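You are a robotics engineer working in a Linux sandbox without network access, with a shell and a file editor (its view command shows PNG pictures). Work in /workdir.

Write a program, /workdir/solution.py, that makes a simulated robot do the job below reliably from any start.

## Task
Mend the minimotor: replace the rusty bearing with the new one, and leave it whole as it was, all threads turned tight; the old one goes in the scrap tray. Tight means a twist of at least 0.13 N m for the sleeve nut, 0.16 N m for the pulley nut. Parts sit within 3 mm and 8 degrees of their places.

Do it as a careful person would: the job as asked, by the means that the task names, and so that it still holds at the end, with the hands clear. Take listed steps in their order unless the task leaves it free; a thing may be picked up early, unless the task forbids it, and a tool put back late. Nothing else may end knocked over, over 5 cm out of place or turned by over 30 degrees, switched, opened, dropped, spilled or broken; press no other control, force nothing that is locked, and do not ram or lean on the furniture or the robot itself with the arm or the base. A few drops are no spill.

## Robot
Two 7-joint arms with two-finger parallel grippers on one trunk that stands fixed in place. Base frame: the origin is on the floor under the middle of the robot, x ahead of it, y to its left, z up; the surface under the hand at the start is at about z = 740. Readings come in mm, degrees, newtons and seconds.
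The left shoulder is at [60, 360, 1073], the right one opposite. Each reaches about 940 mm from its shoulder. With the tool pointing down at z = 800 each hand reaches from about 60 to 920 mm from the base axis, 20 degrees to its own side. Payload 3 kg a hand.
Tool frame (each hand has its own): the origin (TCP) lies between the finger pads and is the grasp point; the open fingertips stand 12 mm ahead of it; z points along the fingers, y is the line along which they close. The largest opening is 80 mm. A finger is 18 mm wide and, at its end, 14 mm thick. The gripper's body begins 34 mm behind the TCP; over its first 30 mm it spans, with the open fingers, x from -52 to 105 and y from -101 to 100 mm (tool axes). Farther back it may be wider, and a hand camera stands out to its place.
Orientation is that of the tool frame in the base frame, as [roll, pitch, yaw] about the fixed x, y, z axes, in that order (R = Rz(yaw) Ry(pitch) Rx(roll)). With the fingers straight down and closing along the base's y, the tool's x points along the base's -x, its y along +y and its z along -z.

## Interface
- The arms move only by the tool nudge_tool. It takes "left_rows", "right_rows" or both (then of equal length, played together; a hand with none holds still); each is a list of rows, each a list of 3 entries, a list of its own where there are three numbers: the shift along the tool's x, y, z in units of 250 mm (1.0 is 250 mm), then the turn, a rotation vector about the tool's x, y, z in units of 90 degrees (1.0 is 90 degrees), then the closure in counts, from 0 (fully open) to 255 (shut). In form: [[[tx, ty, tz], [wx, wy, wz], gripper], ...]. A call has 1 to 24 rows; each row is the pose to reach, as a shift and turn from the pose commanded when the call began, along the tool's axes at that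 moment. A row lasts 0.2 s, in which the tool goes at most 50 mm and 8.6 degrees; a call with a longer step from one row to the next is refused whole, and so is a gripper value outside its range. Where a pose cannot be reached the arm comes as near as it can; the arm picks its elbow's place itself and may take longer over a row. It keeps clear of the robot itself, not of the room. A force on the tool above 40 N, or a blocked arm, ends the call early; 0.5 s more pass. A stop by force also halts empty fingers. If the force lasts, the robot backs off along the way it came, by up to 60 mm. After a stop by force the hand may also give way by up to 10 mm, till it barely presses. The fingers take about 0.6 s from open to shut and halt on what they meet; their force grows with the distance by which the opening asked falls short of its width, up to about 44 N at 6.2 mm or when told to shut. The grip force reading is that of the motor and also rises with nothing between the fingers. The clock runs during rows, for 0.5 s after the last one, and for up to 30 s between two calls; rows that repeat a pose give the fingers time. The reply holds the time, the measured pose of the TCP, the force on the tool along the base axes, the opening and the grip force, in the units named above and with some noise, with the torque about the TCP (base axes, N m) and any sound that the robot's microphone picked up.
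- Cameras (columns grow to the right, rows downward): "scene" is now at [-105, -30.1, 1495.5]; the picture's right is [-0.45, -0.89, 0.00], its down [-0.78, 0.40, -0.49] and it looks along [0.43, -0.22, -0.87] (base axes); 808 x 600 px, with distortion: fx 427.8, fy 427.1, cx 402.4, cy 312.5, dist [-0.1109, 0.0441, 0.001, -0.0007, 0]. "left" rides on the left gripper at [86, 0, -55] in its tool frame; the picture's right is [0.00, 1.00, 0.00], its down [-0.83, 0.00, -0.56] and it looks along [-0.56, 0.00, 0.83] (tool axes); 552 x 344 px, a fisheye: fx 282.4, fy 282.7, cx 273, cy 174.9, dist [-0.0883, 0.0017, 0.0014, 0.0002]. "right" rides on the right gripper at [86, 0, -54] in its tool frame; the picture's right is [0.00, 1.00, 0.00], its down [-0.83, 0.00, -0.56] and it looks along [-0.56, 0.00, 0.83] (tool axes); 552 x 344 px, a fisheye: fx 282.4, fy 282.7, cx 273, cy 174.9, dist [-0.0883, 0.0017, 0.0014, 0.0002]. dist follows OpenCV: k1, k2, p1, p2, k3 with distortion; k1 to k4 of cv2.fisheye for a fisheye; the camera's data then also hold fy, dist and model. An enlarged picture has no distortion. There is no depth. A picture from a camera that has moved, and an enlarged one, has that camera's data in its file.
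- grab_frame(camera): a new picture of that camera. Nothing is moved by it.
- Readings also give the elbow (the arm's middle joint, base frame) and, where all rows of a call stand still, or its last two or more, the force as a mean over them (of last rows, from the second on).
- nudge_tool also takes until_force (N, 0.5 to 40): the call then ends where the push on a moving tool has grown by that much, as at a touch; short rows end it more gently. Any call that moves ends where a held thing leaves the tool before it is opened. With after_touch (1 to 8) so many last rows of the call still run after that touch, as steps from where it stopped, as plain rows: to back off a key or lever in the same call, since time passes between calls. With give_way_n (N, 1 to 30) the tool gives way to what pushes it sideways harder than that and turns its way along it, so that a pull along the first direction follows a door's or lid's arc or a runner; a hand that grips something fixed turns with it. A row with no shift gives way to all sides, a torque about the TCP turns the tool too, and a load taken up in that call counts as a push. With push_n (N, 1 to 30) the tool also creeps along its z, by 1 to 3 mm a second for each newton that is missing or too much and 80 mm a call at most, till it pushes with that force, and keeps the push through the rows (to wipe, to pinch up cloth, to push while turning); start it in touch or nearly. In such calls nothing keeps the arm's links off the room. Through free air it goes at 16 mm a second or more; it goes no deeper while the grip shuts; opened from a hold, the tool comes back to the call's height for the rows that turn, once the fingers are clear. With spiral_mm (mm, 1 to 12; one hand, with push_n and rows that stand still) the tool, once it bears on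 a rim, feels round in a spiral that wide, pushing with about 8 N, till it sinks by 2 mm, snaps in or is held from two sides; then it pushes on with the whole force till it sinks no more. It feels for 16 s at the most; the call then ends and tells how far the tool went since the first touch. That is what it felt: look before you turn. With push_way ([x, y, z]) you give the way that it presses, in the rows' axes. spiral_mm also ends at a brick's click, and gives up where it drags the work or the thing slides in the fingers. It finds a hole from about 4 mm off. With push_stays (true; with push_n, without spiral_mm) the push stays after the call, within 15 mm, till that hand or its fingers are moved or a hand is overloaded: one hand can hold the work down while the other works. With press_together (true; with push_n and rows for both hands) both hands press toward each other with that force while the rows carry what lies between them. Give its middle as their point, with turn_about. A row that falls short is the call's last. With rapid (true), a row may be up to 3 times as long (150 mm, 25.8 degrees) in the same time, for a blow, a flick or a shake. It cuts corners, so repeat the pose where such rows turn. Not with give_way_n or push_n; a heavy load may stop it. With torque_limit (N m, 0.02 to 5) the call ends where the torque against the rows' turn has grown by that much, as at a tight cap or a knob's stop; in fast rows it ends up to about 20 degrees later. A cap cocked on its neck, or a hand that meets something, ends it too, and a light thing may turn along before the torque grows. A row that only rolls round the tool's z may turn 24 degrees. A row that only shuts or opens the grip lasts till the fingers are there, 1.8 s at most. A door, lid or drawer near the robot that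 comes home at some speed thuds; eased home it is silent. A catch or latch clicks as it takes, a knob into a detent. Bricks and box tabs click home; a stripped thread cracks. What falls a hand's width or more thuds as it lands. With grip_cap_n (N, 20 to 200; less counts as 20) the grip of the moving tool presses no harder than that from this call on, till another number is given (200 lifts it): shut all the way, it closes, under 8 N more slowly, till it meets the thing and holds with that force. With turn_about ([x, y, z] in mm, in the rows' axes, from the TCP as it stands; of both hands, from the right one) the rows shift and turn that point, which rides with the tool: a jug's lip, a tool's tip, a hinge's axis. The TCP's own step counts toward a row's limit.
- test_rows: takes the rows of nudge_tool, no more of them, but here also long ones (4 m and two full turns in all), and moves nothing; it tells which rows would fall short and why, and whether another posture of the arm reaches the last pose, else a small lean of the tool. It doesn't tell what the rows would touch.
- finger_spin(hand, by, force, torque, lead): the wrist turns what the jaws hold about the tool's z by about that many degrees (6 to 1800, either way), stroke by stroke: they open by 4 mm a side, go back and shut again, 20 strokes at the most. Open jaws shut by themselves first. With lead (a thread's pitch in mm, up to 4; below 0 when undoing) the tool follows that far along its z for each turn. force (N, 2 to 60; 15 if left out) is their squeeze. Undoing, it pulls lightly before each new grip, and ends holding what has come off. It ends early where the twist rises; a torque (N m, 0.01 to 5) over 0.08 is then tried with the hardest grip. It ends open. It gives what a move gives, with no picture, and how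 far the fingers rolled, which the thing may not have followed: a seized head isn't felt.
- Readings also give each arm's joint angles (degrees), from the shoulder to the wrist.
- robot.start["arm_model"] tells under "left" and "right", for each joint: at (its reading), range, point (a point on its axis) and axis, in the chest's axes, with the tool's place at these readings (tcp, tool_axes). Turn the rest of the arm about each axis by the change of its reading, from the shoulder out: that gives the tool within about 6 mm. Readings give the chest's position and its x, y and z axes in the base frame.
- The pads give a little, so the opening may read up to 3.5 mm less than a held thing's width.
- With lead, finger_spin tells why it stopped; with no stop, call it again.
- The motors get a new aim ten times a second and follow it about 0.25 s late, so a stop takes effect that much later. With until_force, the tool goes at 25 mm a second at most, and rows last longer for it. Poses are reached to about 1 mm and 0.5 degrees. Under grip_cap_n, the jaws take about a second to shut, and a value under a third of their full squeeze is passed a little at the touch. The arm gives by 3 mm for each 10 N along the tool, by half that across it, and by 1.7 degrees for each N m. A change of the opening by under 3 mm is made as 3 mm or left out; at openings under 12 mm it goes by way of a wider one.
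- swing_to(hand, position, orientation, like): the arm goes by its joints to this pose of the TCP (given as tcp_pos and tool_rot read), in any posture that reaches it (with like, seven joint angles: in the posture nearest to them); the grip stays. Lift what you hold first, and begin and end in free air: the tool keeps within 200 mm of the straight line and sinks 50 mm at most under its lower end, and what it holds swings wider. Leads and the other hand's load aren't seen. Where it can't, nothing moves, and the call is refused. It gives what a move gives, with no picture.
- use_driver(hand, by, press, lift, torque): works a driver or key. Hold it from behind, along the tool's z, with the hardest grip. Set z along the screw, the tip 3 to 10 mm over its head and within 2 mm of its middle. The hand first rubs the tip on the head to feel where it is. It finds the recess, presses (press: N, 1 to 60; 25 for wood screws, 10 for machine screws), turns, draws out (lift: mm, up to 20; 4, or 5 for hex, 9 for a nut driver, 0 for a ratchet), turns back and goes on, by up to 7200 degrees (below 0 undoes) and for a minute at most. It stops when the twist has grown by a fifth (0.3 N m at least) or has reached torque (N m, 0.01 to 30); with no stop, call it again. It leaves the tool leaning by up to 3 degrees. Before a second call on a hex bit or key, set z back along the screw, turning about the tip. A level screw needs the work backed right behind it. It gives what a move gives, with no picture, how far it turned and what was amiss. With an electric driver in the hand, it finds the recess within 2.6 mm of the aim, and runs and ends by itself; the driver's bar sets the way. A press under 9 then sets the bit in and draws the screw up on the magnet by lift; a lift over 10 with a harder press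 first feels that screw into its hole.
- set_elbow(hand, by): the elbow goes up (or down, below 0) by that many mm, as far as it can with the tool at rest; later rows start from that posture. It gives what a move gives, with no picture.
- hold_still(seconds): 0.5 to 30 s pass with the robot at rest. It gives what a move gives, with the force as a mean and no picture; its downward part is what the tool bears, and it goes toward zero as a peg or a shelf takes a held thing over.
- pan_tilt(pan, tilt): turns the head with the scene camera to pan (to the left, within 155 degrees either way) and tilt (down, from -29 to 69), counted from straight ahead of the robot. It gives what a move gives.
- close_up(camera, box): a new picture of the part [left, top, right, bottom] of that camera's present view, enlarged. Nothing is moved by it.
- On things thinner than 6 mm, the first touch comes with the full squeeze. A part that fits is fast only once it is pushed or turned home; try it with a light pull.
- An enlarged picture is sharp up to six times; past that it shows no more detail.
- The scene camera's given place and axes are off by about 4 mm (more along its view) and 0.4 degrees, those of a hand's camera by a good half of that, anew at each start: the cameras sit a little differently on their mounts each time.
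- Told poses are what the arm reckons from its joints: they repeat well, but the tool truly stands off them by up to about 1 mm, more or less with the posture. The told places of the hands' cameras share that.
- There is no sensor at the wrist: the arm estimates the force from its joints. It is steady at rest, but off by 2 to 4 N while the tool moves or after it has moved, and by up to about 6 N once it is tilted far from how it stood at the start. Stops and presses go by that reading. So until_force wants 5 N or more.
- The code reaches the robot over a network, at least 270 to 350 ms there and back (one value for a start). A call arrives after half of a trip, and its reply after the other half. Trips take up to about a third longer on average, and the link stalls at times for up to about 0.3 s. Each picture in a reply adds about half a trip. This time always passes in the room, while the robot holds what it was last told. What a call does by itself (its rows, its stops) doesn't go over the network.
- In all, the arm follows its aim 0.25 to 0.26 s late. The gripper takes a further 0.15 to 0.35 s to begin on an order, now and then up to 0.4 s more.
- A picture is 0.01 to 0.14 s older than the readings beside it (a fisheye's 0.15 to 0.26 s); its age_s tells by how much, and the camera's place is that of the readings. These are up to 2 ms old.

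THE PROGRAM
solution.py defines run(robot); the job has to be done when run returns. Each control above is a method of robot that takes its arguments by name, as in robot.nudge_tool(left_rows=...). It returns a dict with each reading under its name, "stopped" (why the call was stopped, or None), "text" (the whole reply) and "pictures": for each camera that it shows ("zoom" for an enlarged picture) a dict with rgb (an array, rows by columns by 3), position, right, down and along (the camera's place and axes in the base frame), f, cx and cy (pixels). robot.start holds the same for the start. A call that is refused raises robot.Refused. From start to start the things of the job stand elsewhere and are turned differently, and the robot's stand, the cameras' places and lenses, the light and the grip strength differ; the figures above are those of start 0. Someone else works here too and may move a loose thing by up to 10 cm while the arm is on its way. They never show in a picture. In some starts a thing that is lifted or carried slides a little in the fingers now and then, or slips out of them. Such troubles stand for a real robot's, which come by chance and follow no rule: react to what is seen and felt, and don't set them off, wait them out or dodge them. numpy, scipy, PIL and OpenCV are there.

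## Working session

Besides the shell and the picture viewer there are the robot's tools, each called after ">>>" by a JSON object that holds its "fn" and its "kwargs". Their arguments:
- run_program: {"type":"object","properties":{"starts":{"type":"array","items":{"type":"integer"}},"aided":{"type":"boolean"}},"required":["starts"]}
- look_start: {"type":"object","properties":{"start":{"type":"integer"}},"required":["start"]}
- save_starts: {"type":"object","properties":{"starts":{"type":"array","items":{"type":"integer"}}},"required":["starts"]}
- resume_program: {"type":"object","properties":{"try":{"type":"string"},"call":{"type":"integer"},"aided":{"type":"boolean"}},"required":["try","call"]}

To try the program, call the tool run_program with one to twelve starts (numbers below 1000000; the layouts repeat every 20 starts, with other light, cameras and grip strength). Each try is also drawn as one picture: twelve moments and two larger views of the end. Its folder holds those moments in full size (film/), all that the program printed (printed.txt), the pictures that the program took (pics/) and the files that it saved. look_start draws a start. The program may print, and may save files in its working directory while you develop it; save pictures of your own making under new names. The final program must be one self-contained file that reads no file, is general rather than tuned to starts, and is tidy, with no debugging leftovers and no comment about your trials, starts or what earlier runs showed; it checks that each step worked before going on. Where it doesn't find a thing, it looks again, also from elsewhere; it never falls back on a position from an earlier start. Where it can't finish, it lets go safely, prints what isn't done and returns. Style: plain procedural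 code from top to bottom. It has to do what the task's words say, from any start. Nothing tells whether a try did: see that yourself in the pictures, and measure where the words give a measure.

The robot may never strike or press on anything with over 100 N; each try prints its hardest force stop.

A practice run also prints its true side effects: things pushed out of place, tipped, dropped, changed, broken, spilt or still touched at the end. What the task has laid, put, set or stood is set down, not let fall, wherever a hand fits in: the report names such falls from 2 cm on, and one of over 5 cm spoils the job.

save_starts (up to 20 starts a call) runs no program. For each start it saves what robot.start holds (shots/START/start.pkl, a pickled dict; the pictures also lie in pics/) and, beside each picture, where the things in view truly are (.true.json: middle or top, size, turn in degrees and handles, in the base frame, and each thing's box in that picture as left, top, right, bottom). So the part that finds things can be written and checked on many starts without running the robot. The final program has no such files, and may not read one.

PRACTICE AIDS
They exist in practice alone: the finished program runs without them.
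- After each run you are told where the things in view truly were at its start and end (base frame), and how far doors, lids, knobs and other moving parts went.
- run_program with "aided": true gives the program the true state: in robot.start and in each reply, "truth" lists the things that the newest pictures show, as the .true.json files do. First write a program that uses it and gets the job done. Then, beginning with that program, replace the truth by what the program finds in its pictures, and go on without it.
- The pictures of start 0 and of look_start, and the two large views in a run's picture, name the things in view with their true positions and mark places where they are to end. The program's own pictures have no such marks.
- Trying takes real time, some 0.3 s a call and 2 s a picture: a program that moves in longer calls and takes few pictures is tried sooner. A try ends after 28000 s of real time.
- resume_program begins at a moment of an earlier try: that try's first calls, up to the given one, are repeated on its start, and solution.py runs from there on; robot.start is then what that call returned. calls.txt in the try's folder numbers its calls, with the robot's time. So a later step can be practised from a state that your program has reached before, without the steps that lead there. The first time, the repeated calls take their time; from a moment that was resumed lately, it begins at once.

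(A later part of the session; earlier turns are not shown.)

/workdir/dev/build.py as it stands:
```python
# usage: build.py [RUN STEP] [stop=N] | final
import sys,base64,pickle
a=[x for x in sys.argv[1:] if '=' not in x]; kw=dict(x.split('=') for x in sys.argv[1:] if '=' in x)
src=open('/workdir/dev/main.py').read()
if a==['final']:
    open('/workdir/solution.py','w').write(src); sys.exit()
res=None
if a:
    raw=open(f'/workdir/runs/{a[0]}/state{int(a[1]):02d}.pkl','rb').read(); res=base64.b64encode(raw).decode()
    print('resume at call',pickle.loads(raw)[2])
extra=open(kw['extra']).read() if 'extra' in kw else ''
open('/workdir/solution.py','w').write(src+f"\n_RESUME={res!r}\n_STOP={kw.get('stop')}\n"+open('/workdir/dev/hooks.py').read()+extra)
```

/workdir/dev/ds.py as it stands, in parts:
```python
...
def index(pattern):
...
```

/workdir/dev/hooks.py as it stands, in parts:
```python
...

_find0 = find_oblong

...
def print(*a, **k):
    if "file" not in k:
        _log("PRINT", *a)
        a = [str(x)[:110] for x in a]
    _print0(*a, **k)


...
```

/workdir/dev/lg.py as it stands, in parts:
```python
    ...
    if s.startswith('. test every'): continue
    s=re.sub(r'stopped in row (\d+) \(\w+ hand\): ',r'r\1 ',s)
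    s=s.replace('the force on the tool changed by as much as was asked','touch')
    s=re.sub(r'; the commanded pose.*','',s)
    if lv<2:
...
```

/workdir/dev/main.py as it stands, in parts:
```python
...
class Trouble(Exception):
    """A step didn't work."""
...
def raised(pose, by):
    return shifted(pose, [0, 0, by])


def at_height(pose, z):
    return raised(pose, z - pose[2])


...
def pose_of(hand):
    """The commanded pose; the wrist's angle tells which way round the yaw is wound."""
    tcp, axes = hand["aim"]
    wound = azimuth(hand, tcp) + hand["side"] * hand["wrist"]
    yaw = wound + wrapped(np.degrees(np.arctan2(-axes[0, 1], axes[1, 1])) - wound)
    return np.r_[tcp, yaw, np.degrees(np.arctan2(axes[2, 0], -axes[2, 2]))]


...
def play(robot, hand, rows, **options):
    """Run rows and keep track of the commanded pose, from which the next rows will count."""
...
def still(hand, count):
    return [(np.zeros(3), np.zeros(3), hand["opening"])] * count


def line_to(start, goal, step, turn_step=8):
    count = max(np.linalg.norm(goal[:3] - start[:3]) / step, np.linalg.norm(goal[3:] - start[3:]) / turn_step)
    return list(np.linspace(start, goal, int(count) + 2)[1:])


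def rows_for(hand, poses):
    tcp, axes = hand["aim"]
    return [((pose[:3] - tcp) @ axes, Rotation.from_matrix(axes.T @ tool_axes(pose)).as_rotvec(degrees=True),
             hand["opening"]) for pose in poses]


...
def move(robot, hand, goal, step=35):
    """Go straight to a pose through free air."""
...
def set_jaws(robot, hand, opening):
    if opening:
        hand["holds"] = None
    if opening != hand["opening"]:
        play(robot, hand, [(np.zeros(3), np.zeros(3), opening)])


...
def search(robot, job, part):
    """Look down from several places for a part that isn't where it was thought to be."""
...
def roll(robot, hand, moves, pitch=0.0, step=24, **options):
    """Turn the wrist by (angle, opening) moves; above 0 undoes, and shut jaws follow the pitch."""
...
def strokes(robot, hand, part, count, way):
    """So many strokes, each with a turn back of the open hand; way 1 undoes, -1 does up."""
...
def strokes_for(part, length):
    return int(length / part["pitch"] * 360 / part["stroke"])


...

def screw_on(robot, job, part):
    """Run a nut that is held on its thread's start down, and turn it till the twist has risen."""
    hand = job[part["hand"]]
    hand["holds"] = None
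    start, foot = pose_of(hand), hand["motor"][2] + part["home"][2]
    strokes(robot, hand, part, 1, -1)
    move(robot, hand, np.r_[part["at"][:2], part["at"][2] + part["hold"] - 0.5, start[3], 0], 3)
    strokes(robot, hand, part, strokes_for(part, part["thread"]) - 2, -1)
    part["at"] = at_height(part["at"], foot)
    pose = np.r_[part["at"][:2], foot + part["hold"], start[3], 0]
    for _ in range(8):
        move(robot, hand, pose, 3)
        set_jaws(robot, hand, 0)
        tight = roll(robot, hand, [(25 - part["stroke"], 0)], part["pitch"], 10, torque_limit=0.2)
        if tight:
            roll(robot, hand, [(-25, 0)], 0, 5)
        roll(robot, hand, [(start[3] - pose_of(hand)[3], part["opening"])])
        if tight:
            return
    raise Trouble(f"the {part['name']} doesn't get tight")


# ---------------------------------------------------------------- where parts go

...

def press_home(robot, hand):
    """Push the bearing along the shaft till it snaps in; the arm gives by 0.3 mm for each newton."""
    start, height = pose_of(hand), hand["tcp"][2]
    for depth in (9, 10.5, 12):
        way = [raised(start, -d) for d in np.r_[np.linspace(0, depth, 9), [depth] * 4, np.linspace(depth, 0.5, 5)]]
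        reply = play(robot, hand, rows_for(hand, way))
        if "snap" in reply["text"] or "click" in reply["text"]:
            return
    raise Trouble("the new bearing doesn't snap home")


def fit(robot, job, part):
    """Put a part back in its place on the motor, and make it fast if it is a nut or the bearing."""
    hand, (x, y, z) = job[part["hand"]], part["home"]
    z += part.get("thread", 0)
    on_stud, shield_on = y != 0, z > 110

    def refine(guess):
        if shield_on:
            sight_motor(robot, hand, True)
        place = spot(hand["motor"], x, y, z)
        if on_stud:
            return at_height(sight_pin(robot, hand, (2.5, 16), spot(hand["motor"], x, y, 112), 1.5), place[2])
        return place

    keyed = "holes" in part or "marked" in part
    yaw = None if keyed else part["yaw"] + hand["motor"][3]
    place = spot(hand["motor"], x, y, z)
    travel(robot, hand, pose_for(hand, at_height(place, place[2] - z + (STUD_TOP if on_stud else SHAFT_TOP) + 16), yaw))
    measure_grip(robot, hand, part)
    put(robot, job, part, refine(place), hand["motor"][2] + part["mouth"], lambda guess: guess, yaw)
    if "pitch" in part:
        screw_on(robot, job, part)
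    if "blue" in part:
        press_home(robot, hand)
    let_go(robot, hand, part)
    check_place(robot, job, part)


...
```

```bash
cd /workdir; grep -h -o "heard: [a-z]*" runs/024_*/log.txt | sort | uniq -c; for s in 0 1 11 13; do echo "== $s"; awk '/> screw_on/{f=1;print} /> check_place/{f=0} f&&/\. l/' runs/024_start$s/log.txt | grep -vE "l 24r|l 22r" | sed -E 's/ j7.*E \[[^]]*\]//; s/; the commanded pose.*//; s/stopped in row/r/; s/\(left hand\): the torque grew by the amount asked//; s/ +/ /g; s/, / /g; s/\[-?1[78][09].[0-9] -?0.[0-9] /[/' | cut -c1-170; done
```

```text
      6 heard: pop
      5 heard: snap
      3 heard: thud
== 0
 300 661.4 > screw_on right sleeve nut
 301 664.6 . l 11r [453.0 -48.1 909.1] [150.4] F [0.3 0.2 2.9] M [0.04 0.0 -0.02] w 28.6 g 0.0 
 302 665.8 . l 2r [453.2 -50.1 908.4] [150.2] F [-0.1 0.0 1.9] M [-0.02 0.02 -0.03] w 28.6 g 0.0 
 311 726.8 . l 2r [453.2 -49.2 904.2] [150.0] F [1.2 0.2 1.4] M [-0.1 0.14 0.0] w 28.6 g 0.1 
 312 728.3 . l 1r [453.1 -49.6 904.3] [150.0] F [1.5 -1.5 1.8] M [-0.01 0.18 0.0] w 18.6 g 44.0 
 313 731.2 . l 10r {'torque_limit': 0.2} [454.3 -49.6 904.3] [54.7] F [3.3 0.8 3.4] M [-0.1 0.14 0.02] w 18.6 g 43.6 
 314 733.5 . l 5r [453.5 -49.3 904.0] [150.7] F [0.2 0.1 1.8] M [-0.08 -0.03 -0.06] w 28.6 g 0.1 
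 315 734.7 . l 2r [452.5 -49.4 903.7] [150.2] F [1.0 0.3 1.4] M [-0.04 0.18 0.02] w 28.6 g 0.0 
 316 736.1 . l 1r [452.6 -49.4 903.8] [150.1] F [0.8 0.2 0.9] M [-0.07 0.16 0.01] w 18.6 g 44.3 
 317 738.4 . l 10r {'torque_limit': 0.2} [454.0 -49.4 903.9] [95.1] F [1.9 0.3 2.8] M [0.06 0.05 -0.25] w 18.6 g 44.1 STOP r 7 
 318 740.2 . l 5r [454.3 -49.3 903.9] [70.6] F [0.2 0.7 3.3] M [-0.07 0.02 0.25] w 19.0 g 43.9 
 319 742.5 . l 5r [453.2 -49.3 904.4] [150.4] F [1.2 1.1 4.0] M [-0.2 0.08 0.06] w 28.8 g 0.1 
 320 744.1 . l 4r [453.4 -49.3 938.4] [150.2] F [0.2 1.7 3.1] M [-0.27 0.01 0.02] w 28.8 g 0.0 
 341 775.2 > screw_on left sleeve nut
 342 778.6 . l 11r [453.7 40.1 910.3] [150.9] F [-0.4 0.2 2.6] M [-0.1 0.01 0.02] w 28.6 g 0.1 
 343 779.9 . l 2r [453.4 39.6 908.8] [150.4] F [-0.5 0.1 3.6] M [-0.06 -0.08 -0.11] w 28.6 g 0.1 
 352 840.6 . l 2r [453.4 39.5 904.5] [149.6] F [2.1 0.4 2.5] M [-0.11 0.22 -0.11] w 28.6 g 0.1 
 353 842.0 . l 1r [453.9 40.1 904.4] [149.6] F [5.1 1.1 1.1] M [-0.17 0.18 -0.05] w 18.6 g 43.8 
 354 845.2 . l 10r {'torque_limit': 0.2} [454.0 40.1 904.2] [54.6] F [5.1 0.0 3.6] M [-0.04 0.22 0.04] w 18.6 g 44.3 
 355 847.3 . l 5r [452.6 40.3 904.1] [150.7] F [1.5 0.1 3.3] M [-0.07 0.13 -0.09] w 28.6 g 0.0 
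 356 848.5 . l 2r [453.8 39.2 904.1] [150.4] F [1.7 1.3 2.5] M [-0.2 0.21 0.01] w 28.6 g 0.1 
 357 850.0 . l 1r [454.2 39.9 904.2] [149.9] F [1.7 3.0 2.2] M [-0.07 0.05 0.04] w 18.7 g 44.1 
 358 852.5 . l 10r {'torque_limit': 0.2} [453.8 38.9 904.0] [83.3] F [1.1 0.0 2.3] M [0.0 0.06 -0.26] w 18.6 g 43.8 STOP r 8 
 359 854.4 . l 5r [453.6 39.4 904.1] [58.8] F [2.3 -0.9 2.4] M [-0.06 0.26 0.16] w 19.0 g 44.0 
 360 856.6 . l 5r [453.8 39.8 904.1] [150.9] F [2.1 -0.3 1.9] M [-0.01 0.22 -0.01] w 28.9 g 0.1 
 361 858.3 . l 4r [453.2 39.0 938.9] [150.4] F [0.1 -1.0 2.1] M [0.01 0.07 0.0] w 28.9 g 0.0 
 427 968.4 > screw_on pulley nut
 428 973.9 . l 21r [452.4 -4.8 945.2] [-149.7] F [0.1 1.8 2.8] M [-0.26 0.08 -0.04] w 36.6 g 0.1 
 429 975.1 . l 2r [451.9 -4.6 945.1] [-150.7] F [0.8 0.6 3.6] M [-0.09 0.12 -0.01] w 36.6 g 0.1 
 437 1018.5 . l 2r [452.2 -4.4 937.8] [-150.9] F [1.5 0.1 2.4] M [-0.13 0.13 0.05] w 37.4 g 0.0 
 438 1019.9 . l 1r [452.8 -5.3 938.1] [-150.9] F [2.3 -2.0 1.5] M [-0.13 0.03 -0.01] w 26.6 g 44.2 
 440 1028.6 . l 10r [452.2 -4.2 937.4] [-149.7] F [0.0 -0.1 3.1] M [0.0 0.08 0.01] w 36.6 g 0.1 
 441 1029.8 . l 2r [452.3 -4.1 937.3] [-150.6] F [1.2 0.3 2.6] M [0.0 0.18 0.03] w 36.6 g 0.0 
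 442 1031.3 . l 1r [452.8 -5.1 938.5] [-150.7] F [3.7 -2.1 2.3] M [-0.13 0.12 -0.06] w 26.9 g 43.6 
 444 1034.6 . l 5r [453.0 -4.7 938.4] [162.8] F [-0.2 1.7 2.0] M [0.02 0.05 0.16] w 27.2 g 44.4 
 445 1036.5 . l 3r [453.5 -4.9 938.3] [-150.4] F [0.5 0.2 2.5] M [-0.07 0.01 0.05] w 37.2 g 0.0 
 446 1038.2 . l 4r [452.8 -4.7 973.3] [-150.7] F [1.0 1.4 1.8] M [-0.27 0.13 0.05] w 37.2 g 0.1 
== 1
 299 642.6 > screw_on right sleeve nut
 300 646.0 . l 11r [505.8 -0.9 909.6] [150.7] F [0.2 -1.5 -1.6] M [0.31 -0.09 -0.14] w 28.6 g 0.1 
 301 647.2 . l 2r [505.8 -2.3 908.8] [150.1] F [-0.6 -1.9 -1.2] M [0.32 -0.12 -0.14] w 28.6 g 0.1 
 310 708.5 . l 2r [506.1 -2.9 904.6] [150.1] F [0.7 0.0 -0.3] M [0.04 -0.04 -0.06] w 28.6 g 0.1 
 311 709.9 . l 1r [506.6 -1.2 904.5] [150.1] F [2.6 2.4 0.3] M [0.16 0.06 -0.05] w 18.6 g 46.7 
 312 712.7 . l 10r {'torque_limit': 0.2} [506.8 -1.1 904.3] [54.9] F [1.2 2.7 -1.3] M [0.14 -0.18 -0.14] w 18.6 g 47.2 
 313 714.8 . l 5r [506.3 -2.6 904.1] [150.4] F [0.9 -0.9 -0.4] M [0.26 0.02 -0.08] w 28.6 g 0.0 
 314 716.0 . l 2r [505.2 -3.1 904.2] [150.2] F [1.1 -2.0 -0.6] M [0.38 0.08 -0.09] w 28.6 g 0.0 
 315 717.4 . l 1r [506.5 -1.1 904.0] [150.3] F [2.8 2.2 -0.2] M [0.21 0.05 -0.17] w 18.6 g 47.1 
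 316 719.1 . l 10r {'torque_limit': 0.2} [506.7 -1.1 904.0] [120.9] F [0.5 -2.1 -1.0] M [0.36 -0.1 -0.03] w 18.6 g 47.2 STOP r 4 
 317 720.8 . l 5r [506.8 -1.2 904.0] [96.1] F [0.0 -1.8 0.0] M [0.34 -0.2 0.13] w 18.6 g 47.4 
 318 722.8 . l 4r [506.7 -0.8 904.0] [150.6] F [-0.9 -0.6 0.3] M [0.25 -0.14 -0.09] w 28.6 g 0.0 
 319 724.4 . l 4r [506.5 -0.9 939.3] [150.2] F [0.1 -0.5 -1.4] M [0.24 -0.13 -0.07] w 28.6 g 0.0 
 340 753.6 > screw_on left sleeve nut
 341 756.9 . l 11r [504.2 88.7 909.6] [150.6] F [-1.0 -2.0 0.1] M [0.29 -0.16 -0.12] w 28.6 g 0.1 
 342 758.1 . l 2r [504.3 87.7 909.5] [150.0] F [-0.2 -1.4 -1.9] M [0.22 -0.09 -0.15] w 28.6 g 0.1 
 351 818.8 . l 2r [504.8 87.6 904.4] [149.5] F [-0.9 -1.8 -0.8] M [0.29 -0.22 0.03] w 28.6 g 0.0 
 352 820.1 . l 1r [505.0 88.0 904.5] [149.5] F [-0.5 -0.6 -1.1] M [0.38 -0.33 0.04] w 18.6 g 47.3 
 353 822.9 . l 10r {'torque_limit': 0.2} [503.2 87.7 904.4] [54.1] F [-6.4 -0.5 1.2] M [0.11 -0.14 -0.06] w 18.6 g 47.1 
 354 825.3 . l 5r [504.4 87.8 904.4] [150.7] F [-1.0 -2.1 -2.0] M [0.41 -0.23 -0.07] w 28.6 g 0.1 
 355 826.5 . l 2r [504.5 87.6 904.3] [149.7] F [-0.2 -1.0 -1.3] M [0.27 -0.15 -0.08] w 28.6 g 0.0 
 356 827.8 . l 1r [504.9 88.2 904.3] [149.7] F [1.1 2.2 -1.5] M [0.17 -0.18 -0.09] w 18.6 g 46.8 
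 357 829.9 . l 10r {'torque_limit': 0.2} [504.3 86.9 904.4] [103.0] F [0.3 -1.8 -1.6] M [0.23 -0.02 -0.12] w 18.6 g 47.2 STOP r 6 
 358 831.7 . l 5r [503.5 86.8 904.1] [78.3] F [-2.8 -0.7 -0.7] M [0.15 -0.12 0.34] w 18.8 g 47.1 
 359 833.4 . l 4r [504.1 87.0 904.1] [150.1] F [-0.1 -1.7 0.2] M [0.35 -0.09 -0.12] w 28.7 g 0.0 
 360 835.0 . l 4r [503.6 87.2 939.3] [149.7] F [1.3 0.0 -1.0] M [0.22 0.08 -0.05] w 28.7 g 0.0 
 435 951.4 > screw_on pulley nut
 436 956.9 . l 21r [504.3 43.0 946.3] [-148.1] F [0.5 -1.8 -0.9] M [0.27 0.03 0.01] w 37.4 g 0.1 
 437 958.1 . l 2r [505.4 43.0 945.1] [-148.6] F [0.0 -1.3 -1.2] M [0.19 -0.06 -0.01] w 37.4 g 0.0 
 445 1000.4 . l 2r [505.6 42.9 937.6] [-148.8] F [0.3 0.1 0.1] M [0.15 -0.17 0.02] w 37.4 g 0.0 
 446 1001.8 . l 1r [505.3 43.4 937.5] [-148.8] F [-1.4 1.9 0.0] M [0.16 -0.1 0.02] w 26.6 g 46.8 
 448 1010.1 . l 10r [505.2 43.3 937.1] [-148.1] F [0.0 -1.2 0.0] M [0.29 -0.1 -0.09] w 36.5 g 0.0 
 449 1011.3 . l 2r [505.2 43.1 938.0] [-148.6] F [-0.4 0.3 -1.0] M [0.11 -0.12 -0.11] w 36.5 g 0.0 
 450 1012.7 . l 1r [504.8 43.1 937.6] [-148.6] F [-3.0 0.3 -0.1] M [0.37 -0.15 -0.08] w 26.7 g 47.2 
 452 1015.9 . l 5r [505.4 43.6 937.6] [166.2] F [-0.3 -0.9 -0.1] M [0.31 -0.13 0.24] w 27.2 g 47.2 
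 453 1017.7 . l 3r [505.5 43.7 937.5] [-148.4] F [0.6 -1.1 -0.7] M [0.22 -0.04 -0.12] w 37.2 g 0.0 
 454 1019.2 . l 4r [505.1 43.3 972.5] [-148.7] F [0.5 -2.0 -0.8] M [0.39 -0.11 -0.08] w 37.2 g 0.0 
== 11
 315 683.6 > screw_on right sleeve nut
 316 687.0 . l 11r [454.4 51.0 909.7] [150.7] F [0.3 0.6 0.5] M [0.1 0.0 0.06] w 29.0 g 0.1 
 317 688.2 . l 2r [455.2 51.2 908.5] [149.6] F [0.3 0.4 0.9] M [-0.1 0.02 0.1] w 29.0 g 0.2 
 326 749.0 . l 2r [454.8 50.7 904.5] [149.8] F [-0.5 -0.2 -0.6] M [0.1 -0.05 0.05] w 28.7 g 0.1 
 327 750.5 . l 1r [454.7 50.6 904.6] [149.8] F [-0.8 -1.0 -0.5] M [0.11 -0.04 0.05] w 18.7 g 34.9 
 328 753.7 . l 10r {'torque_limit': 0.2} [454.9 50.6 904.4] [54.7] F [-0.2 -0.7 -0.7] M [0.12 -0.06 -0.03] w 18.7 g 35.0 
 329 755.9 . l 5r [455.4 51.1 904.4] [150.4] F [0.4 0.2 -0.1] M [-0.01 0.0 -0.02] w 28.7 g 0.0 
 330 757.1 . l 2r [455.5 51.5 904.6] [150.0] F [0.0 0.4 -0.3] M [0.0 -0.08 -0.02] w 28.7 g 0.1 
 331 758.5 . l 1r [455.1 50.8 904.6] [149.9] F [-1.4 -2.0 -0.1] M [-0.02 -0.11 0.0] w 18.7 g 35.4 
 332 761.4 . l 10r {'torque_limit': 0.2} [455.2 51.5 904.5] [84.3] F [-0.4 -0.4 -0.7] M [0.14 -0.06 0.15] w 18.7 g 35.1 STOP r 9 
 333 763.2 . l 5r [455.3 51.2 904.5] [59.7] F [0.8 1.6 -0.1] M [-0.04 -0.12 0.1] w 19.0 g 35.2 
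 334 765.4 . l 5r [455.4 51.4 904.4] [150.6] F [0.2 -0.4 -0.5] M [0.17 -0.02 -0.06] w 29.0 g 0.1 
 335 767.0 . l 4r [455.3 51.1 939.2] [150.0] F [0.6 0.5 -0.6] M [0.12 0.08 -0.02] w 29.0 g 0.0 
 356 797.6 > screw_on left sleeve nut
 357 801.1 . l 11r [454.0 142.0 912.1] [151.3] F [0.0 0.5 -0.4] M [0.1 -0.1 0.09] w 28.4 g 0.0 
 358 802.5 . l 3r [455.5 141.8 909.4] [150.3] F [0.4 0.7 -0.3] M [0.12 0.04 0.06] w 28.4 g 0.0 
 367 862.9 . l 2r [455.3 141.7 904.4] [150.2] F [1.0 -0.1 0.1] M [0.18 0.16 0.17] w 28.7 g 0.1 
 368 864.3 . l 1r [454.9 140.8 904.4] [149.6] F [-1.5 -1.8 0.2] M [0.04 0.05 0.14] w 18.7 g 35.2 
 369 867.1 . l 10r {'torque_limit': 0.2} [454.8 140.8 904.2] [54.9] F [0.9 -0.2 0.4] M [0.19 0.21 0.03] w 18.7 g 35.6 
 370 869.4 . l 5r [455.5 141.6 904.6] [151.1] F [0.0 0.0 0.1] M [0.29 -0.11 -0.04] w 28.7 g 0.0 
 371 870.6 . l 2r [455.5 141.5 904.6] [150.0] F [-0.1 -0.4 -0.4] M [0.27 -0.11 0.07] w 28.7 g 0.1 
 372 872.0 . l 1r [455.0 140.9 904.6] [150.0] F [-0.8 -1.8 -0.7] M [0.1 0.01 0.0] w 18.7 g 34.9 
 373 873.8 . l 10r {'torque_limit': 0.2} [455.4 140.3 904.5] [113.9] F [-0.7 -1.2 2.2] M [0.15 0.04 0.11] w 18.7 g 35.0 STOP r 6 
 374 875.6 . l 5r [455.1 140.4 904.5] [89.2] F [-0.6 -0.6 0.8] M [0.23 -0.06 0.17] w 18.7 g 35.0 
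 375 877.6 . l 4r [455.3 140.7 904.7] [150.4] F [0.5 0.8 0.5] M [-0.01 0.08 -0.1] w 28.7 g 0.1 
 376 879.2 . l 4r [454.9 140.9 939.5] [150.1] F [-0.7 -0.9 -0.3] M [0.15 -0.05 0.02] w 28.7 g 0.2 
 452 1000.6 > screw_on pulley nut
 453 1005.8 . l 21r [454.4 96.3 945.4] [-148.5] F [1.2 1.3 1.2] M [-0.09 0.08 -0.07] w 37.2 g 0.1 
 454 1007.0 . l 2r [455.3 96.1 945.4] [-149.1] F [0.9 0.8 0.6] M [0.04 0.08 0.03] w 37.2 g 0.0 
 462 1049.6 . l 2r [455.0 96.1 937.6] [-149.3] F [0.4 0.5 1.6] M [0.02 0.16 -0.07] w 37.1 g 0.0 
 463 1051.0 . l 1r [455.4 96.1 937.8] [-149.3] F [0.5 0.6 1.9] M [-0.04 0.05 -0.07] w 27.2 g 35.5 
 465 1055.4 . l 5r [455.4 95.9 937.6] [132.3] F [0.9 0.1 1.0] M [0.16 0.0 0.05] w 27.2 g 35.4 
 466 1057.6 . l 5r [455.2 96.2 938.1] [-148.6] F [0.5 1.0 0.8] M [0.04 0.04 0.1] w 37.2 g 0.1 
 467 1059.2 . l 4r [455.5 96.3 972.5] [-149.0] F [0.4 0.1 -0.5] M [0.12 -0.05 0.08] w 37.2 g 0.0 
== 13
 342 748.8 > screw_on right sleeve nut
 343 752.2 . l 11r [455.3 149.9 908.6] [150.5] F [1.8 0.3 0.0] M [-0.04 0.16 0.07] w 28.6 g 0.0 
 344 753.5 . l 2r [455.3 149.8 908.5] [150.0] F [1.8 0.2 -0.1] M [0.03 0.16 0.01] w 28.6 g 0.0 
 353 814.8 . l 2r [456.3 150.4 904.4] [150.0] F [0.6 0.5 0.0] M [-0.14 0.02 0.06] w 28.6 g 0.1 
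 354 816.2 . l 1r [455.8 149.8 904.3] [150.0] F [0.9 0.3 -0.1] M [-0.23 0.13 0.14] w 18.7 g 41.8 
 355 819.1 . l 10r {'torque_limit': 0.2} [455.1 149.4 904.3] [54.5] F [-2.3 0.4 -0.7] M [-0.27 0.17 0.0] w 18.7 g 42.2 
 356 821.3 . l 5r [456.2 149.8 904.2] [150.8] F [0.3 -0.1 0.3] M [-0.17 0.2 0.1] w 28.6 g 0.1 
 357 822.5 . l 2r [456.2 149.8 904.2] [150.4] F [0.3 -0.1 0.3] M [-0.15 0.2 0.07] w 28.6 g 0.1 
 358 823.9 . l 1r [456.1 149.4 904.2] [150.3] F [0.6 -3.2 0.1] M [-0.33 0.23 0.11] w 18.7 g 42.5 
 359 826.0 . l 10r {'torque_limit': 0.2} [455.7 149.7 904.0] [103.5] F [0.6 1.0 -0.7] M [-0.08 0.18 0.0] w 18.7 g 41.8 STOP r 7 
 360 827.9 . l 5r [455.6 149.9 903.9] [78.9] F [1.4 0.8 -0.6] M [-0.3 0.23 0.24] w 18.7 g 42.2 
 361 829.7 . l 4r [455.5 150.0 904.0] [150.5] F [1.3 0.5 -0.9] M [-0.22 0.17 0.16] w 28.6 g 0.0 
 362 831.4 . l 4r [455.6 149.4 939.3] [150.0] F [0.8 1.8 -1.4] M [-0.2 0.2 -0.19] w 28.6 g 0.1 
 383 863.3 > screw_on left sleeve nut
 384 866.7 . l 11r [455.8 240.1 914.7] [150.2] F [1.9 1.6 -1.5] M [-0.24 0.11 0.19] w 29.2 g 0.0 
 385 868.2 . l 3r [456.5 239.3 908.6] [149.7] F [1.4 1.1 -0.7] M [-0.3 0.27 0.13] w 29.2 g 0.1 
 394 929.2 . l 2r [456.2 238.5 904.5] [149.5] F [0.9 0.8 -0.3] M [-0.13 0.2 0.14] w 28.6 g 0.0 
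 395 930.6 . l 1r [456.7 239.0 904.4] [149.5] F [2.2 2.7 -0.3] M [-0.23 0.13 -0.01] w 18.7 g 41.9 
 396 934.4 . l 10r {'torque_limit': 0.2} [454.6 238.3 904.3] [76.0] F [0.1 1.4 -1.7] M [-0.45 0.16 0.06] w 18.7 g 41.6 STOP r 9 
 397 936.4 . l 5r [454.0 238.6 904.4] [50.9] F [-2.7 0.0 -1.9] M [-0.04 0.13 0.16] w 18.7 g 42.2 
 398 938.6 . l 6r [454.6 238.7 904.5] [150.4] F [0.2 1.7 -1.7] M [-0.39 -0.02 0.02] w 28.6 g 0.0 
 399 940.3 . l 4r [454.0 238.5 939.2] [149.9] F [1.2 0.9 -1.2] M [-0.31 0.18 -0.05] w 28.6 g 0.1 
 464 1046.7 > screw_on pulley nut
 465 1052.1 . l 21r [455.9 195.8 944.8] [-150.2] F [1.4 0.0 -1.5] M [-0.13 0.16 0.1] w 36.7 g 0.0 
 466 1053.4 . l 2r [455.7 195.1 945.9] [-150.8] F [1.5 0.5 -1.8] M [-0.21 0.14 0.1] w 36.7 g 0.0 
 474 1096.6 . l 2r [455.8 195.4 938.5] [-151.2] F [1.3 0.0 -1.0] M [-0.07 0.21 0.11] w 37.4 g 0.1 
 475 1098.0 . l 1r [455.8 195.7 938.5] [-151.1] F [1.7 0.8 -1.1] M [-0.05 0.17 0.14] w 26.5 g 41.7 
 477 1107.2 . l 10r [456.2 195.3 937.3] [-150.2] F [0.5 1.2 -0.6] M [-0.27 0.1 0.05] w 36.7 g 0.0 
 478 1108.5 . l 2r [456.1 195.3 937.4] [-150.8] F [0.7 1.3 -0.6] M [-0.27 0.12 0.12] w 36.7 g 0.0 
 479 1109.9 . l 1r [456.0 195.6 937.4] [-151.3] F [-0.1 3.0 -0.8] M [-0.22 0.09 0.21] w 26.9 g 42.4 
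 481 1113.7 . l 5r [456.2 194.7 937.5] [151.8] F [-0.3 -2.1 -0.9] M [0.03 0.23 -0.02] w 26.9 g 42.2 
 482 1115.7 . l 4r [456.3 195.0 937.6] [-150.7] F [1.5 0.9 -0.6] M [-0.3 0.01 0.1] w 36.7 g 0.1 
 483 1117.4 . l 4r [456.2 195.1 972.3] [-151.1] F [1.0 0.7 -0.8] M [-0.17 0.28 0.08] w 36.7 g 0.0 
```

```bash
cd /workdir
python3 - <<'E'
import re
s=open('dev/main.py').read()
a=s.index('def screw_on'); b=s.index('# ---------------------------------------------------------------- where parts go')
s=s[:a]+'''def twist_now(robot, hand):
    return play(robot, hand, still(hand, 4))[hand["name"] + "_moment"][2]


def screw_on(robot, job, part):
    """Run a nut that is held on its thread's start down, and turn it till the twist has risen."""
    hand = job[part["hand"]]
    hand["holds"] = None
    start, foot = pose_of(hand), hand["motor"][2] + part["home"][2]
    strokes(robot, hand, part, 1, -1)
    move(robot, hand, np.r_[part["at"][:2], part["at"][2] + part["hold"] - 0.5, start[3], 0], 3)
    strokes(robot, hand, part, strokes_for(part, part["thread"]) - 3, -1)
    part["at"] = at_height(part["at"], foot)
    pose = np.r_[part["at"][:2], foot + part["hold"], start[3], 0]
    for _ in range(6):
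        move(robot, hand, pose, 3)
        set_jaws(robot, hand, 0)
        first = twist_now(robot, hand)
        roll(robot, hand, [(-part["stroke"], 0)], 0, 20)
        twist = twist_now(robot, hand)
        set_jaws(robot, hand, part["opening"])
        print("twist", part["name"], first, twist, twist_now(robot, hand), file=_logf)
        roll(robot, hand, [(start[3] - pose_of(hand)[3], part["opening"])])


'''+s[b:]
a=s.index('def press_home'); b=s.index('def fit(')
s=s[:a]+'''def press_home(robot, hand):
    """Push the bearing along the shaft, harder each time, till it snaps in."""
    for force in (26, 30, 33, 36):
        start = pose_of(hand)
        reply = play(robot, hand, rows_for(hand, line_to(start, raised(start, -23), 1)), until_force=force)
        if "snap" in reply["text"] or "click" in reply["text"]:
            return
    raise Trouble("the new bearing doesn't snap home")


'''+s[b:]
open('dev/main.py','w').write(s)
h=open('dev/hooks.py').read()
h=h.replace('''_find0 = find_oblong''','''def _truth_line(robot, names=None):
    r = robot.grab_frame(camera="scene")
    return [(x["name"], x.get("centre"), x.get("yaw")) for x in r.get("truth") or [] if _re.search("nut|collar|pulley|shield|bearing$", x["name"])]


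_find0 = find_oblong''')
open('dev/hooks.py','w').write(h)
E
python3 dev/build.py
```

```text
(no output)
```

>>> {"fn": "run_program", "kwargs": {"starts": [2,3,4,5,6,7,8,9,11,12], "aided": true}}

```text
start 2: the program ran to its end; ended at 1262 s after 562 calls; force stops 1, the hardest at 40 N; side effects: none; picture: runs/025_start2/film.png
truly, at the start (base frame, mm): end shield middle [505.0, -5.0, 871.0], turned -90.0 degrees; drive pulley middle [505.0, -5.0, 911.0], turned -90.0 degrees; new bearing middle [416.0, -241.0, 763.0], turned 54.0 degrees; sleeve nut middle [505.0, 40.0, 885.0], turned -90.0 degrees; sleeve nut middle [505.0, -50.0, 885.0], turned -90.0 degrees; pulley nut middle [505.0, -5.0, 931.0], turned -90.0 degrees; rebuild scrap top [526.0, -187.0, 761.0], turned -178.0 degrees; scrap tray middle [526.0, -187.0, 768.0], turned -178.0 degrees; minimotor body middle [517.0, -5.0, 846.0], turned -90.0 degrees; minimotor leaflet middle [765.0, -208.0, 873.0], turned -91.0 degrees
truly, at the end (base frame, mm): end shield middle [504.0, -4.0, 871.0], turned -97.0 degrees; drive pulley middle [504.0, -4.0, 911.0], turned -96.0 degrees; new bearing middle [504.0, -4.0, 871.0], turned 47.0 degrees; sleeve nut middle [510.0, 41.0, 885.0], turned -6.0 degrees; sleeve nut middle [498.0, -48.0, 885.0], turned -7.0 degrees; pulley nut middle [504.0, -4.0, 931.0], turned 147.0 degrees; rusty bearing middle [523.0, -187.0, 767.0], turned -62.0 degrees; rebuild scrap top [526.0, -186.0, 761.0], turned -178.0 degrees; scrap tray middle [526.0, -186.0, 768.0], turned -178.0 degrees
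The minimotor has its new bearing and is whole again.
calls 562 clock 1262.2

start 3: the program ran to its end; ended at 1242 s after 567 calls; force stops 0; side effects: none; picture: runs/025_start3/film.png
truly, at the start (base frame, mm): end shield middle [455.0, 95.0, 871.0], turned -90.0 degrees; drive pulley middle [455.0, 95.0, 911.0], turned -90.0 degrees; new bearing middle [331.0, -99.0, 763.0], turned 125.0 degrees; sleeve nut middle [455.0, 140.0, 885.0], turned -90.0 degrees; sleeve nut middle [455.0, 50.0, 885.0], turned -90.0 degrees; pulley nut middle [455.0, 95.0, 931.0], turned -90.0 degrees; rebuild scrap top [448.0, -103.0, 761.0], turned -1.0 degrees; scrap tray middle [448.0, -103.0, 768.0], turned -1.0 degrees; minimotor body middle [467.0, 95.0, 846.0], turned -90.0 degrees; minimotor leaflet middle [749.0, -3.0, 873.0], turned -82.0 degrees
truly, at the end (base frame, mm): end shield middle [456.0, 96.0, 871.0], turned -101.0 degrees; drive pulley middle [456.0, 96.0, 911.0], turned -101.0 degrees; new bearing middle [456.0, 96.0, 871.0], turned 116.0 degrees; sleeve nut middle [464.0, 140.0, 885.0], turned -18.0 degrees; sleeve nut middle [447.0, 52.0, 885.0], turned -43.0 degrees; pulley nut middle [456.0, 96.0, 931.0], turned 143.0 degrees; rusty bearing middle [449.0, -102.0, 767.0], turned -60.0 degrees; rebuild scrap top [449.0, -103.0, 761.0], turned -1.0 degrees; scrap tray middle [449.0, -103.0, 768.0], turned -1.0 degrees; crumpled work shirt middle [679.0, 582.0, 786.0], its own corners (two of the hem, then the upper outer ends) [[636.0, 483.0, 742.0], [655.0, 515.0, 741.0], [719.0, 485.0, 771.0], [705.0, 486.0, 744.0]], the middle of its top edge [700.0, 640.0, 819.0], 13% lying open
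The minimotor has its new bearing and is whole again.
calls 567 clock 1242.0

start 4: the program ran to its end; ended at 1293 s after 615 calls; force stops 0; side effects: none; picture: runs/025_start4/film.png
truly, at the start (base frame, mm): end shield middle [455.0, 195.0, 871.0], turned -90.0 degrees; drive pulley middle [455.0, 195.0, 911.0], turned -90.0 degrees; new bearing middle [498.0, 68.0, 763.0], turned -71.0 degrees; sleeve nut middle [455.0, 240.0, 885.0], turned -90.0 degrees; sleeve nut middle [455.0, 150.0, 885.0], turned -90.0 degrees; pulley nut middle [455.0, 195.0, 931.0], turned -90.0 degrees; rebuild scrap top [450.0, -60.0, 761.0], turned -90.0 degrees
truly, at the end (base frame, mm): end shield middle [456.0, 194.0, 871.0], turned -99.0 degrees; shaft collar middle [456.0, 195.0, 893.0], turned -87.0 degrees; drive pulley middle [456.0, 195.0, 911.0], turned -97.0 degrees; new bearing middle [456.0, 195.0, 871.0], turned -95.0 degrees; sleeve nut middle [462.0, 239.0, 885.0], turned -6.0 degrees; sleeve nut middle [449.0, 150.0, 885.0], turned -17.0 degrees; pulley nut middle [456.0, 195.0, 931.0], turned 151.0 degrees; rusty bearing middle [448.0, -58.0, 767.0], turned -90.0 degrees; rebuild scrap top [450.0, -60.0, 761.0], turned -90.0 degrees; scrap tray middle [450.0, -60.0, 768.0], turned -90.0 degrees; crumpled work shirt middle [679.0, 682.0, 786.0], its own corners (two of the hem, then the upper outer ends) [[636.0, 583.0, 742.0], [655.0, 615.0, 741.0], [719.0, 585.0, 771.0], [705.0, 586.0, 744.0]], the middle of its top edge [700.0, 740.0, 819.0], 13% lying open
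the pulley slipped out; trying again
the pulley slipped out; trying again
The minimotor has its new bearing and is whole again.
calls 615 clock 1293.2

start 5: the program ran to its end; ended at 1227 s after 562 calls; force stops 0; side effects: none; picture: runs/025_start5/film.png
truly, at the start (base frame, mm): end shield middle [555.0, 95.0, 871.0], turned -90.0 degrees; drive pulley middle [555.0, 95.0, 911.0], turned -90.0 degrees; new bearing middle [444.0, -114.0, 763.0], turned -145.0 degrees; sleeve nut middle [555.0, 140.0, 885.0], turned -90.0 degrees; sleeve nut middle [555.0, 50.0, 885.0], turned -90.0 degrees; pulley nut middle [555.0, 95.0, 931.0], turned -90.0 degrees; rebuild scrap top [563.0, -103.0, 761.0], turned -179.0 degrees; scrap tray middle [563.0, -103.0, 768.0], turned -179.0 degrees; minimotor body middle [567.0, 95.0, 846.0], turned -90.0 degrees
truly, at the end (base frame, mm): end shield middle [554.0, 96.0, 871.0], turned -105.0 degrees; drive pulley middle [554.0, 96.0, 911.0], turned -101.0 degrees; new bearing middle [554.0, 96.0, 871.0], turned -160.0 degrees; sleeve nut middle [566.0, 139.0, 885.0], turned -13.0 degrees; sleeve nut middle [542.0, 52.0, 885.0], turned -14.0 degrees; pulley nut middle [554.0, 96.0, 931.0], turned 142.0 degrees; rusty bearing middle [556.0, -105.0, 767.0], turned -60.0 degrees; rebuild scrap top [563.0, -102.0, 761.0], turned -179.0 degrees; scrap tray middle [563.0, -102.0, 768.0], turned -179.0 degrees
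The minimotor has its new bearing and is whole again.
calls 562 clock 1227.0

start 6: the program ran to its end; ended at 1225 s after 566 calls; force stops 0; side effects: none; picture: runs/025_start6/film.png
truly, at the start (base frame, mm): end shield middle [555.0, 145.0, 871.0], turned -90.0 degrees; drive pulley middle [555.0, 145.0, 911.0], turned -90.0 degrees; new bearing middle [564.0, 16.0, 763.0], turned -102.0 degrees; sleeve nut middle [555.0, 190.0, 885.0], turned -90.0 degrees; sleeve nut middle [555.0, 100.0, 885.0], turned -90.0 degrees; pulley nut middle [555.0, 145.0, 931.0], turned -90.0 degrees; rebuild scrap top [444.0, -21.0, 761.0], turned -33.0 degrees; minimotor body middle [567.0, 145.0, 846.0], turned -90.0 degrees
truly, at the end (base frame, mm): end shield middle [555.0, 143.0, 871.0], turned -101.0 degrees; drive pulley middle [555.0, 144.0, 911.0], turned -98.0 degrees; new bearing middle [555.0, 144.0, 871.0], turned -127.0 degrees; sleeve nut middle [563.0, 188.0, 885.0], turned -10.0 degrees; sleeve nut middle [547.0, 100.0, 885.0], turned -19.0 degrees; pulley nut middle [555.0, 144.0, 931.0], turned 139.0 degrees; rusty bearing middle [442.0, -21.0, 767.0], turned -91.0 degrees; rebuild scrap top [444.0, -21.0, 761.0], turned -33.0 degrees; scrap tray middle [444.0, -21.0, 768.0], turned -33.0 degrees
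The minimotor has its new bearing and is whole again.
calls 566 clock 1225.2

start 7: the program ran to its end; ended at 1264 s after 569 calls; force stops 0; side effects: none; picture: runs/025_start7/film.png
truly, at the start (base frame, mm): end shield middle [455.0, 145.0, 871.0], turned -90.0 degrees; drive pulley middle [455.0, 145.0, 911.0], turned -90.0 degrees; new bearing middle [430.0, -5.0, 763.0], turned 45.0 degrees; sleeve nut middle [455.0, 190.0, 885.0], turned -90.0 degrees; sleeve nut middle [455.0, 100.0, 885.0], turned -90.0 degrees; pulley nut middle [455.0, 145.0, 931.0], turned -90.0 degrees; rebuild scrap top [450.0, -110.0, 761.0], turned -90.0 degrees; minimotor leaflet middle [743.0, 28.0, 873.0], turned -97.0 degrees; minimotor body middle [467.0, 145.0, 846.0], turned -90.0 degrees; scrap tray middle [450.0, -110.0, 768.0], turned -90.0 degrees; bearing kit board middle [445.0, 145.0, 763.0], turned -90.0 degrees
truly, at the end (base frame, mm): end shield middle [454.0, 146.0, 871.0], turned -100.0 degrees; drive pulley middle [454.0, 146.0, 911.0], turned -98.0 degrees; new bearing middle [454.0, 146.0, 871.0], turned 154.0 degrees; sleeve nut middle [462.0, 190.0, 885.0], turned -16.0 degrees; sleeve nut middle [445.0, 102.0, 885.0], turned -10.0 degrees; pulley nut middle [454.0, 146.0, 931.0], turned 145.0 degrees; rusty bearing middle [448.0, -109.0, 767.0], turned -90.0 degrees; rebuild scrap top [449.0, -109.0, 761.0], turned -90.0 degrees; scrap tray middle [449.0, -109.0, 768.0], turned -90.0 degrees; crumpled work shirt middle [679.0, 632.0, 786.0], its own corners (two of the hem, then the upper outer ends) [[636.0, 533.0, 742.0], [655.0, 565.0, 741.0], [719.0, 535.0, 771.0], [705.0, 536.0, 744.0]], the middle of its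 top edge [700.0, 690.0, 819.0], 13% lying open
The minimotor has its new bearing and is whole again.
calls 569 clock 1263.3

start 8: the program ran to its end; ended at 1218 s after 566 calls; force stops 0; side effects: none; picture: runs/025_start8/film.png
truly, at the start (base frame, mm): end shield middle [455.0, -5.0, 871.0], turned -90.0 degrees; drive pulley middle [455.0, -5.0, 911.0], turned -90.0 degrees; new bearing middle [335.0, -152.0, 763.0], turned 48.0 degrees; sleeve nut middle [455.0, 40.0, 885.0], turned -90.0 degrees; sleeve nut middle [455.0, -50.0, 885.0], turned -90.0 degrees; pulley nut middle [455.0, -5.0, 931.0], turned -90.0 degrees; rebuild scrap top [509.0, -148.0, 761.0], turned 21.0 degrees; scrap tray middle [509.0, -148.0, 768.0], turned 21.0 degrees; minimotor body middle [467.0, -5.0, 846.0], turned -90.0 degrees; minimotor leaflet middle [753.0, -177.0, 873.0], turned -89.0 degrees; bearing kit board middle [445.0, -5.0, 763.0], turned -90.0 degrees
truly, at the end (base frame, mm): end shield middle [456.0, -6.0, 871.0], turned -107.0 degrees; drive pulley middle [456.0, -6.0, 911.0], turned -103.0 degrees; new bearing middle [456.0, -6.0, 871.0], turned 29.0 degrees; sleeve nut middle [469.0, 37.0, 885.0], turned -23.0 degrees; sleeve nut middle [443.0, -49.0, 885.0], turned -31.0 degrees; pulley nut middle [456.0, -6.0, 931.0], turned 117.0 degrees; rusty bearing middle [511.0, -148.0, 767.0], turned -46.0 degrees; rebuild scrap top [509.0, -149.0, 761.0], turned 21.0 degrees; scrap tray middle [509.0, -149.0, 768.0], turned 21.0 degrees; crumpled work shirt middle [679.0, 482.0, 786.0], its own corners (two of the hem, then the upper outer ends) [[636.0, 384.0, 742.0], [654.0, 415.0, 741.0], [718.0, 385.0, 771.0], [704.0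, 386.0, 744.0]], the middle of its top edge [700.0, 540.0, 819.0], 13% lying open
The minimotor has its new bearing and is whole again.
calls 566 clock 1217.4

start 9: the program ran to its end; ended at 1309 s after 606 calls; force stops 0; side effects: none; picture: runs/025_start9/film.png
truly, at the start (base frame, mm): end shield middle [505.0, 195.0, 871.0], turned -90.0 degrees; drive pulley middle [505.0, 195.0, 911.0], turned -90.0 degrees; new bearing middle [411.0, 71.0, 763.0], turned 95.0 degrees; sleeve nut middle [505.0, 240.0, 885.0], turned -90.0 degrees; sleeve nut middle [505.0, 150.0, 885.0], turned -90.0 degrees; pulley nut middle [505.0, 195.0, 931.0], turned -90.0 degrees; rebuild scrap top [500.0, -60.0, 761.0], turned -90.0 degrees; minimotor body middle [517.0, 195.0, 846.0], turned -90.0 degrees
truly, at the end (base frame, mm): end shield middle [506.0, 194.0, 871.0], turned -100.0 degrees; drive pulley middle [507.0, 194.0, 911.0], turned -98.0 degrees; sleeve nut middle [514.0, 239.0, 885.0], turned -8.0 degrees; sleeve nut middle [499.0, 150.0, 885.0], turned -11.0 degrees; pulley nut middle [506.0, 194.0, 931.0], turned 124.0 degrees; rusty bearing middle [498.0, -59.0, 767.0], turned -91.0 degrees; rebuild scrap top [501.0, -60.0, 761.0], turned -90.0 degrees; scrap tray middle [501.0, -60.0, 768.0], turned -90.0 degrees
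the collar slipped out; trying again
the pulley nut slipped out; trying again
The minimotor has its new bearing and is whole again.
calls 606 clock 1308.6

start 11: the program ran to its end; ended at 1103 s after 531 calls; force stops 0; side effects: none; picture: runs/025_start11/film.png
truly, at the start (base frame, mm): end shield middle [455.0, 95.0, 871.0], turned -90.0 degrees; drive pulley middle [455.0, 95.0, 911.0], turned -90.0 degrees; new bearing middle [490.0, -10.0, 763.0], turned -172.0 degrees; sleeve nut middle [455.0, 140.0, 885.0], turned -90.0 degrees; sleeve nut middle [455.0, 50.0, 885.0], turned -90.0 degrees; pulley nut middle [455.0, 95.0, 931.0], turned -90.0 degrees; rebuild scrap top [404.0, -118.0, 761.0], turned 121.0 degrees; minimotor leaflet middle [722.0, -2.0, 873.0], turned -90.0 degrees; minimotor body middle [467.0, 95.0, 846.0], turned -90.0 degrees
truly, at the end (base frame, mm): end shield middle [455.0, 96.0, 871.0], turned -91.0 degrees; drive pulley middle [454.0, 96.0, 911.0], turned -91.0 degrees; sleeve nut middle [455.0, 141.0, 885.0], turned -1.0 degrees; sleeve nut middle [454.0, 51.0, 885.0], turned -12.0 degrees; pulley nut middle [353.0, 342.0, 769.0], turned 173.0 degrees; rusty bearing middle [401.0, -116.0, 767.0], turned -90.0 degrees; rebuild scrap top [404.0, -118.0, 761.0], turned 121.0 degrees; scrap tray middle [404.0, -118.0, 768.0], turned 121.0 degrees; crumpled work shirt middle [678.0, 582.0, 786.0], its own corners (two of the hem, then the upper outer ends) [[636.0, 484.0, 742.0], [654.0, 515.0, 741.0], [718.0, 485.0, 771.0], [704.0, 486.0, 744.0]], the middle of its top edge [700.0, 640.0, 819.0], 13% lying open
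the pulley nut slipped out; trying again
Stopped: the pulley nut isn't where it is seen from afar. Not done: put back the pulley nut.
calls 531 clock 1102.8

start 12: the program ran to its end; ended at 1296 s after 662 calls; force stops 1, the hardest at 40 N; side effects: none; picture: runs/025_start12/film.png
truly, at the start (base frame, mm): end shield middle [455.0, 45.0, 871.0], turned -90.0 degrees; drive pulley middle [455.0, 45.0, 911.0], turned -90.0 degrees; new bearing middle [501.0, -59.0, 763.0], turned -12.0 degrees; sleeve nut middle [455.0, 90.0, 885.0], turned -90.0 degrees; sleeve nut middle [455.0, 0.0, 885.0], turned -90.0 degrees; pulley nut middle [455.0, 45.0, 931.0], turned -90.0 degrees; rebuild scrap top [450.0, -210.0, 761.0], turned -90.0 degrees; minimotor body middle [467.0, 45.0, 846.0], turned -90.0 degrees; scrap tray middle [450.0, -210.0, 768.0], turned -90.0 degrees; minimotor leaflet middle [758.0, -30.0, 873.0], turned -84.0 degrees; bearing kit board middle [445.0, 45.0, 763.0], turned -90.0 degrees
truly, at the end (base frame, mm): end shield middle [453.0, 46.0, 871.0], turned -101.0 degrees; drive pulley middle [454.0, 46.0, 911.0], turned -98.0 degrees; sleeve nut middle [462.0, 90.0, 885.0], turned -11.0 degrees; sleeve nut middle [445.0, 2.0, 885.0], turned -17.0 degrees; pulley nut middle [454.0, 46.0, 931.0], turned 151.0 degrees; rusty bearing middle [448.0, -208.0, 767.0], turned -92.0 degrees; rebuild scrap top [449.0, -209.0, 761.0], turned -90.0 degrees; scrap tray middle [449.0, -209.0, 768.0], turned -90.0 degrees; crumpled work shirt middle [679.0, 532.0, 786.0], its own corners (two of the hem, then the upper outer ends) [[636.0, 434.0, 742.0], [654.0, 465.0, 741.0], [718.0, 435.0, 771.0], [704.0, 436.0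, 744.0]], the middle of its top edge [700.0, 590.0, 819.0], 13% lying open
the rusty bearing slipped out; trying again
The minimotor has its new bearing and is whole again.
calls 662 clock 1295.4
```

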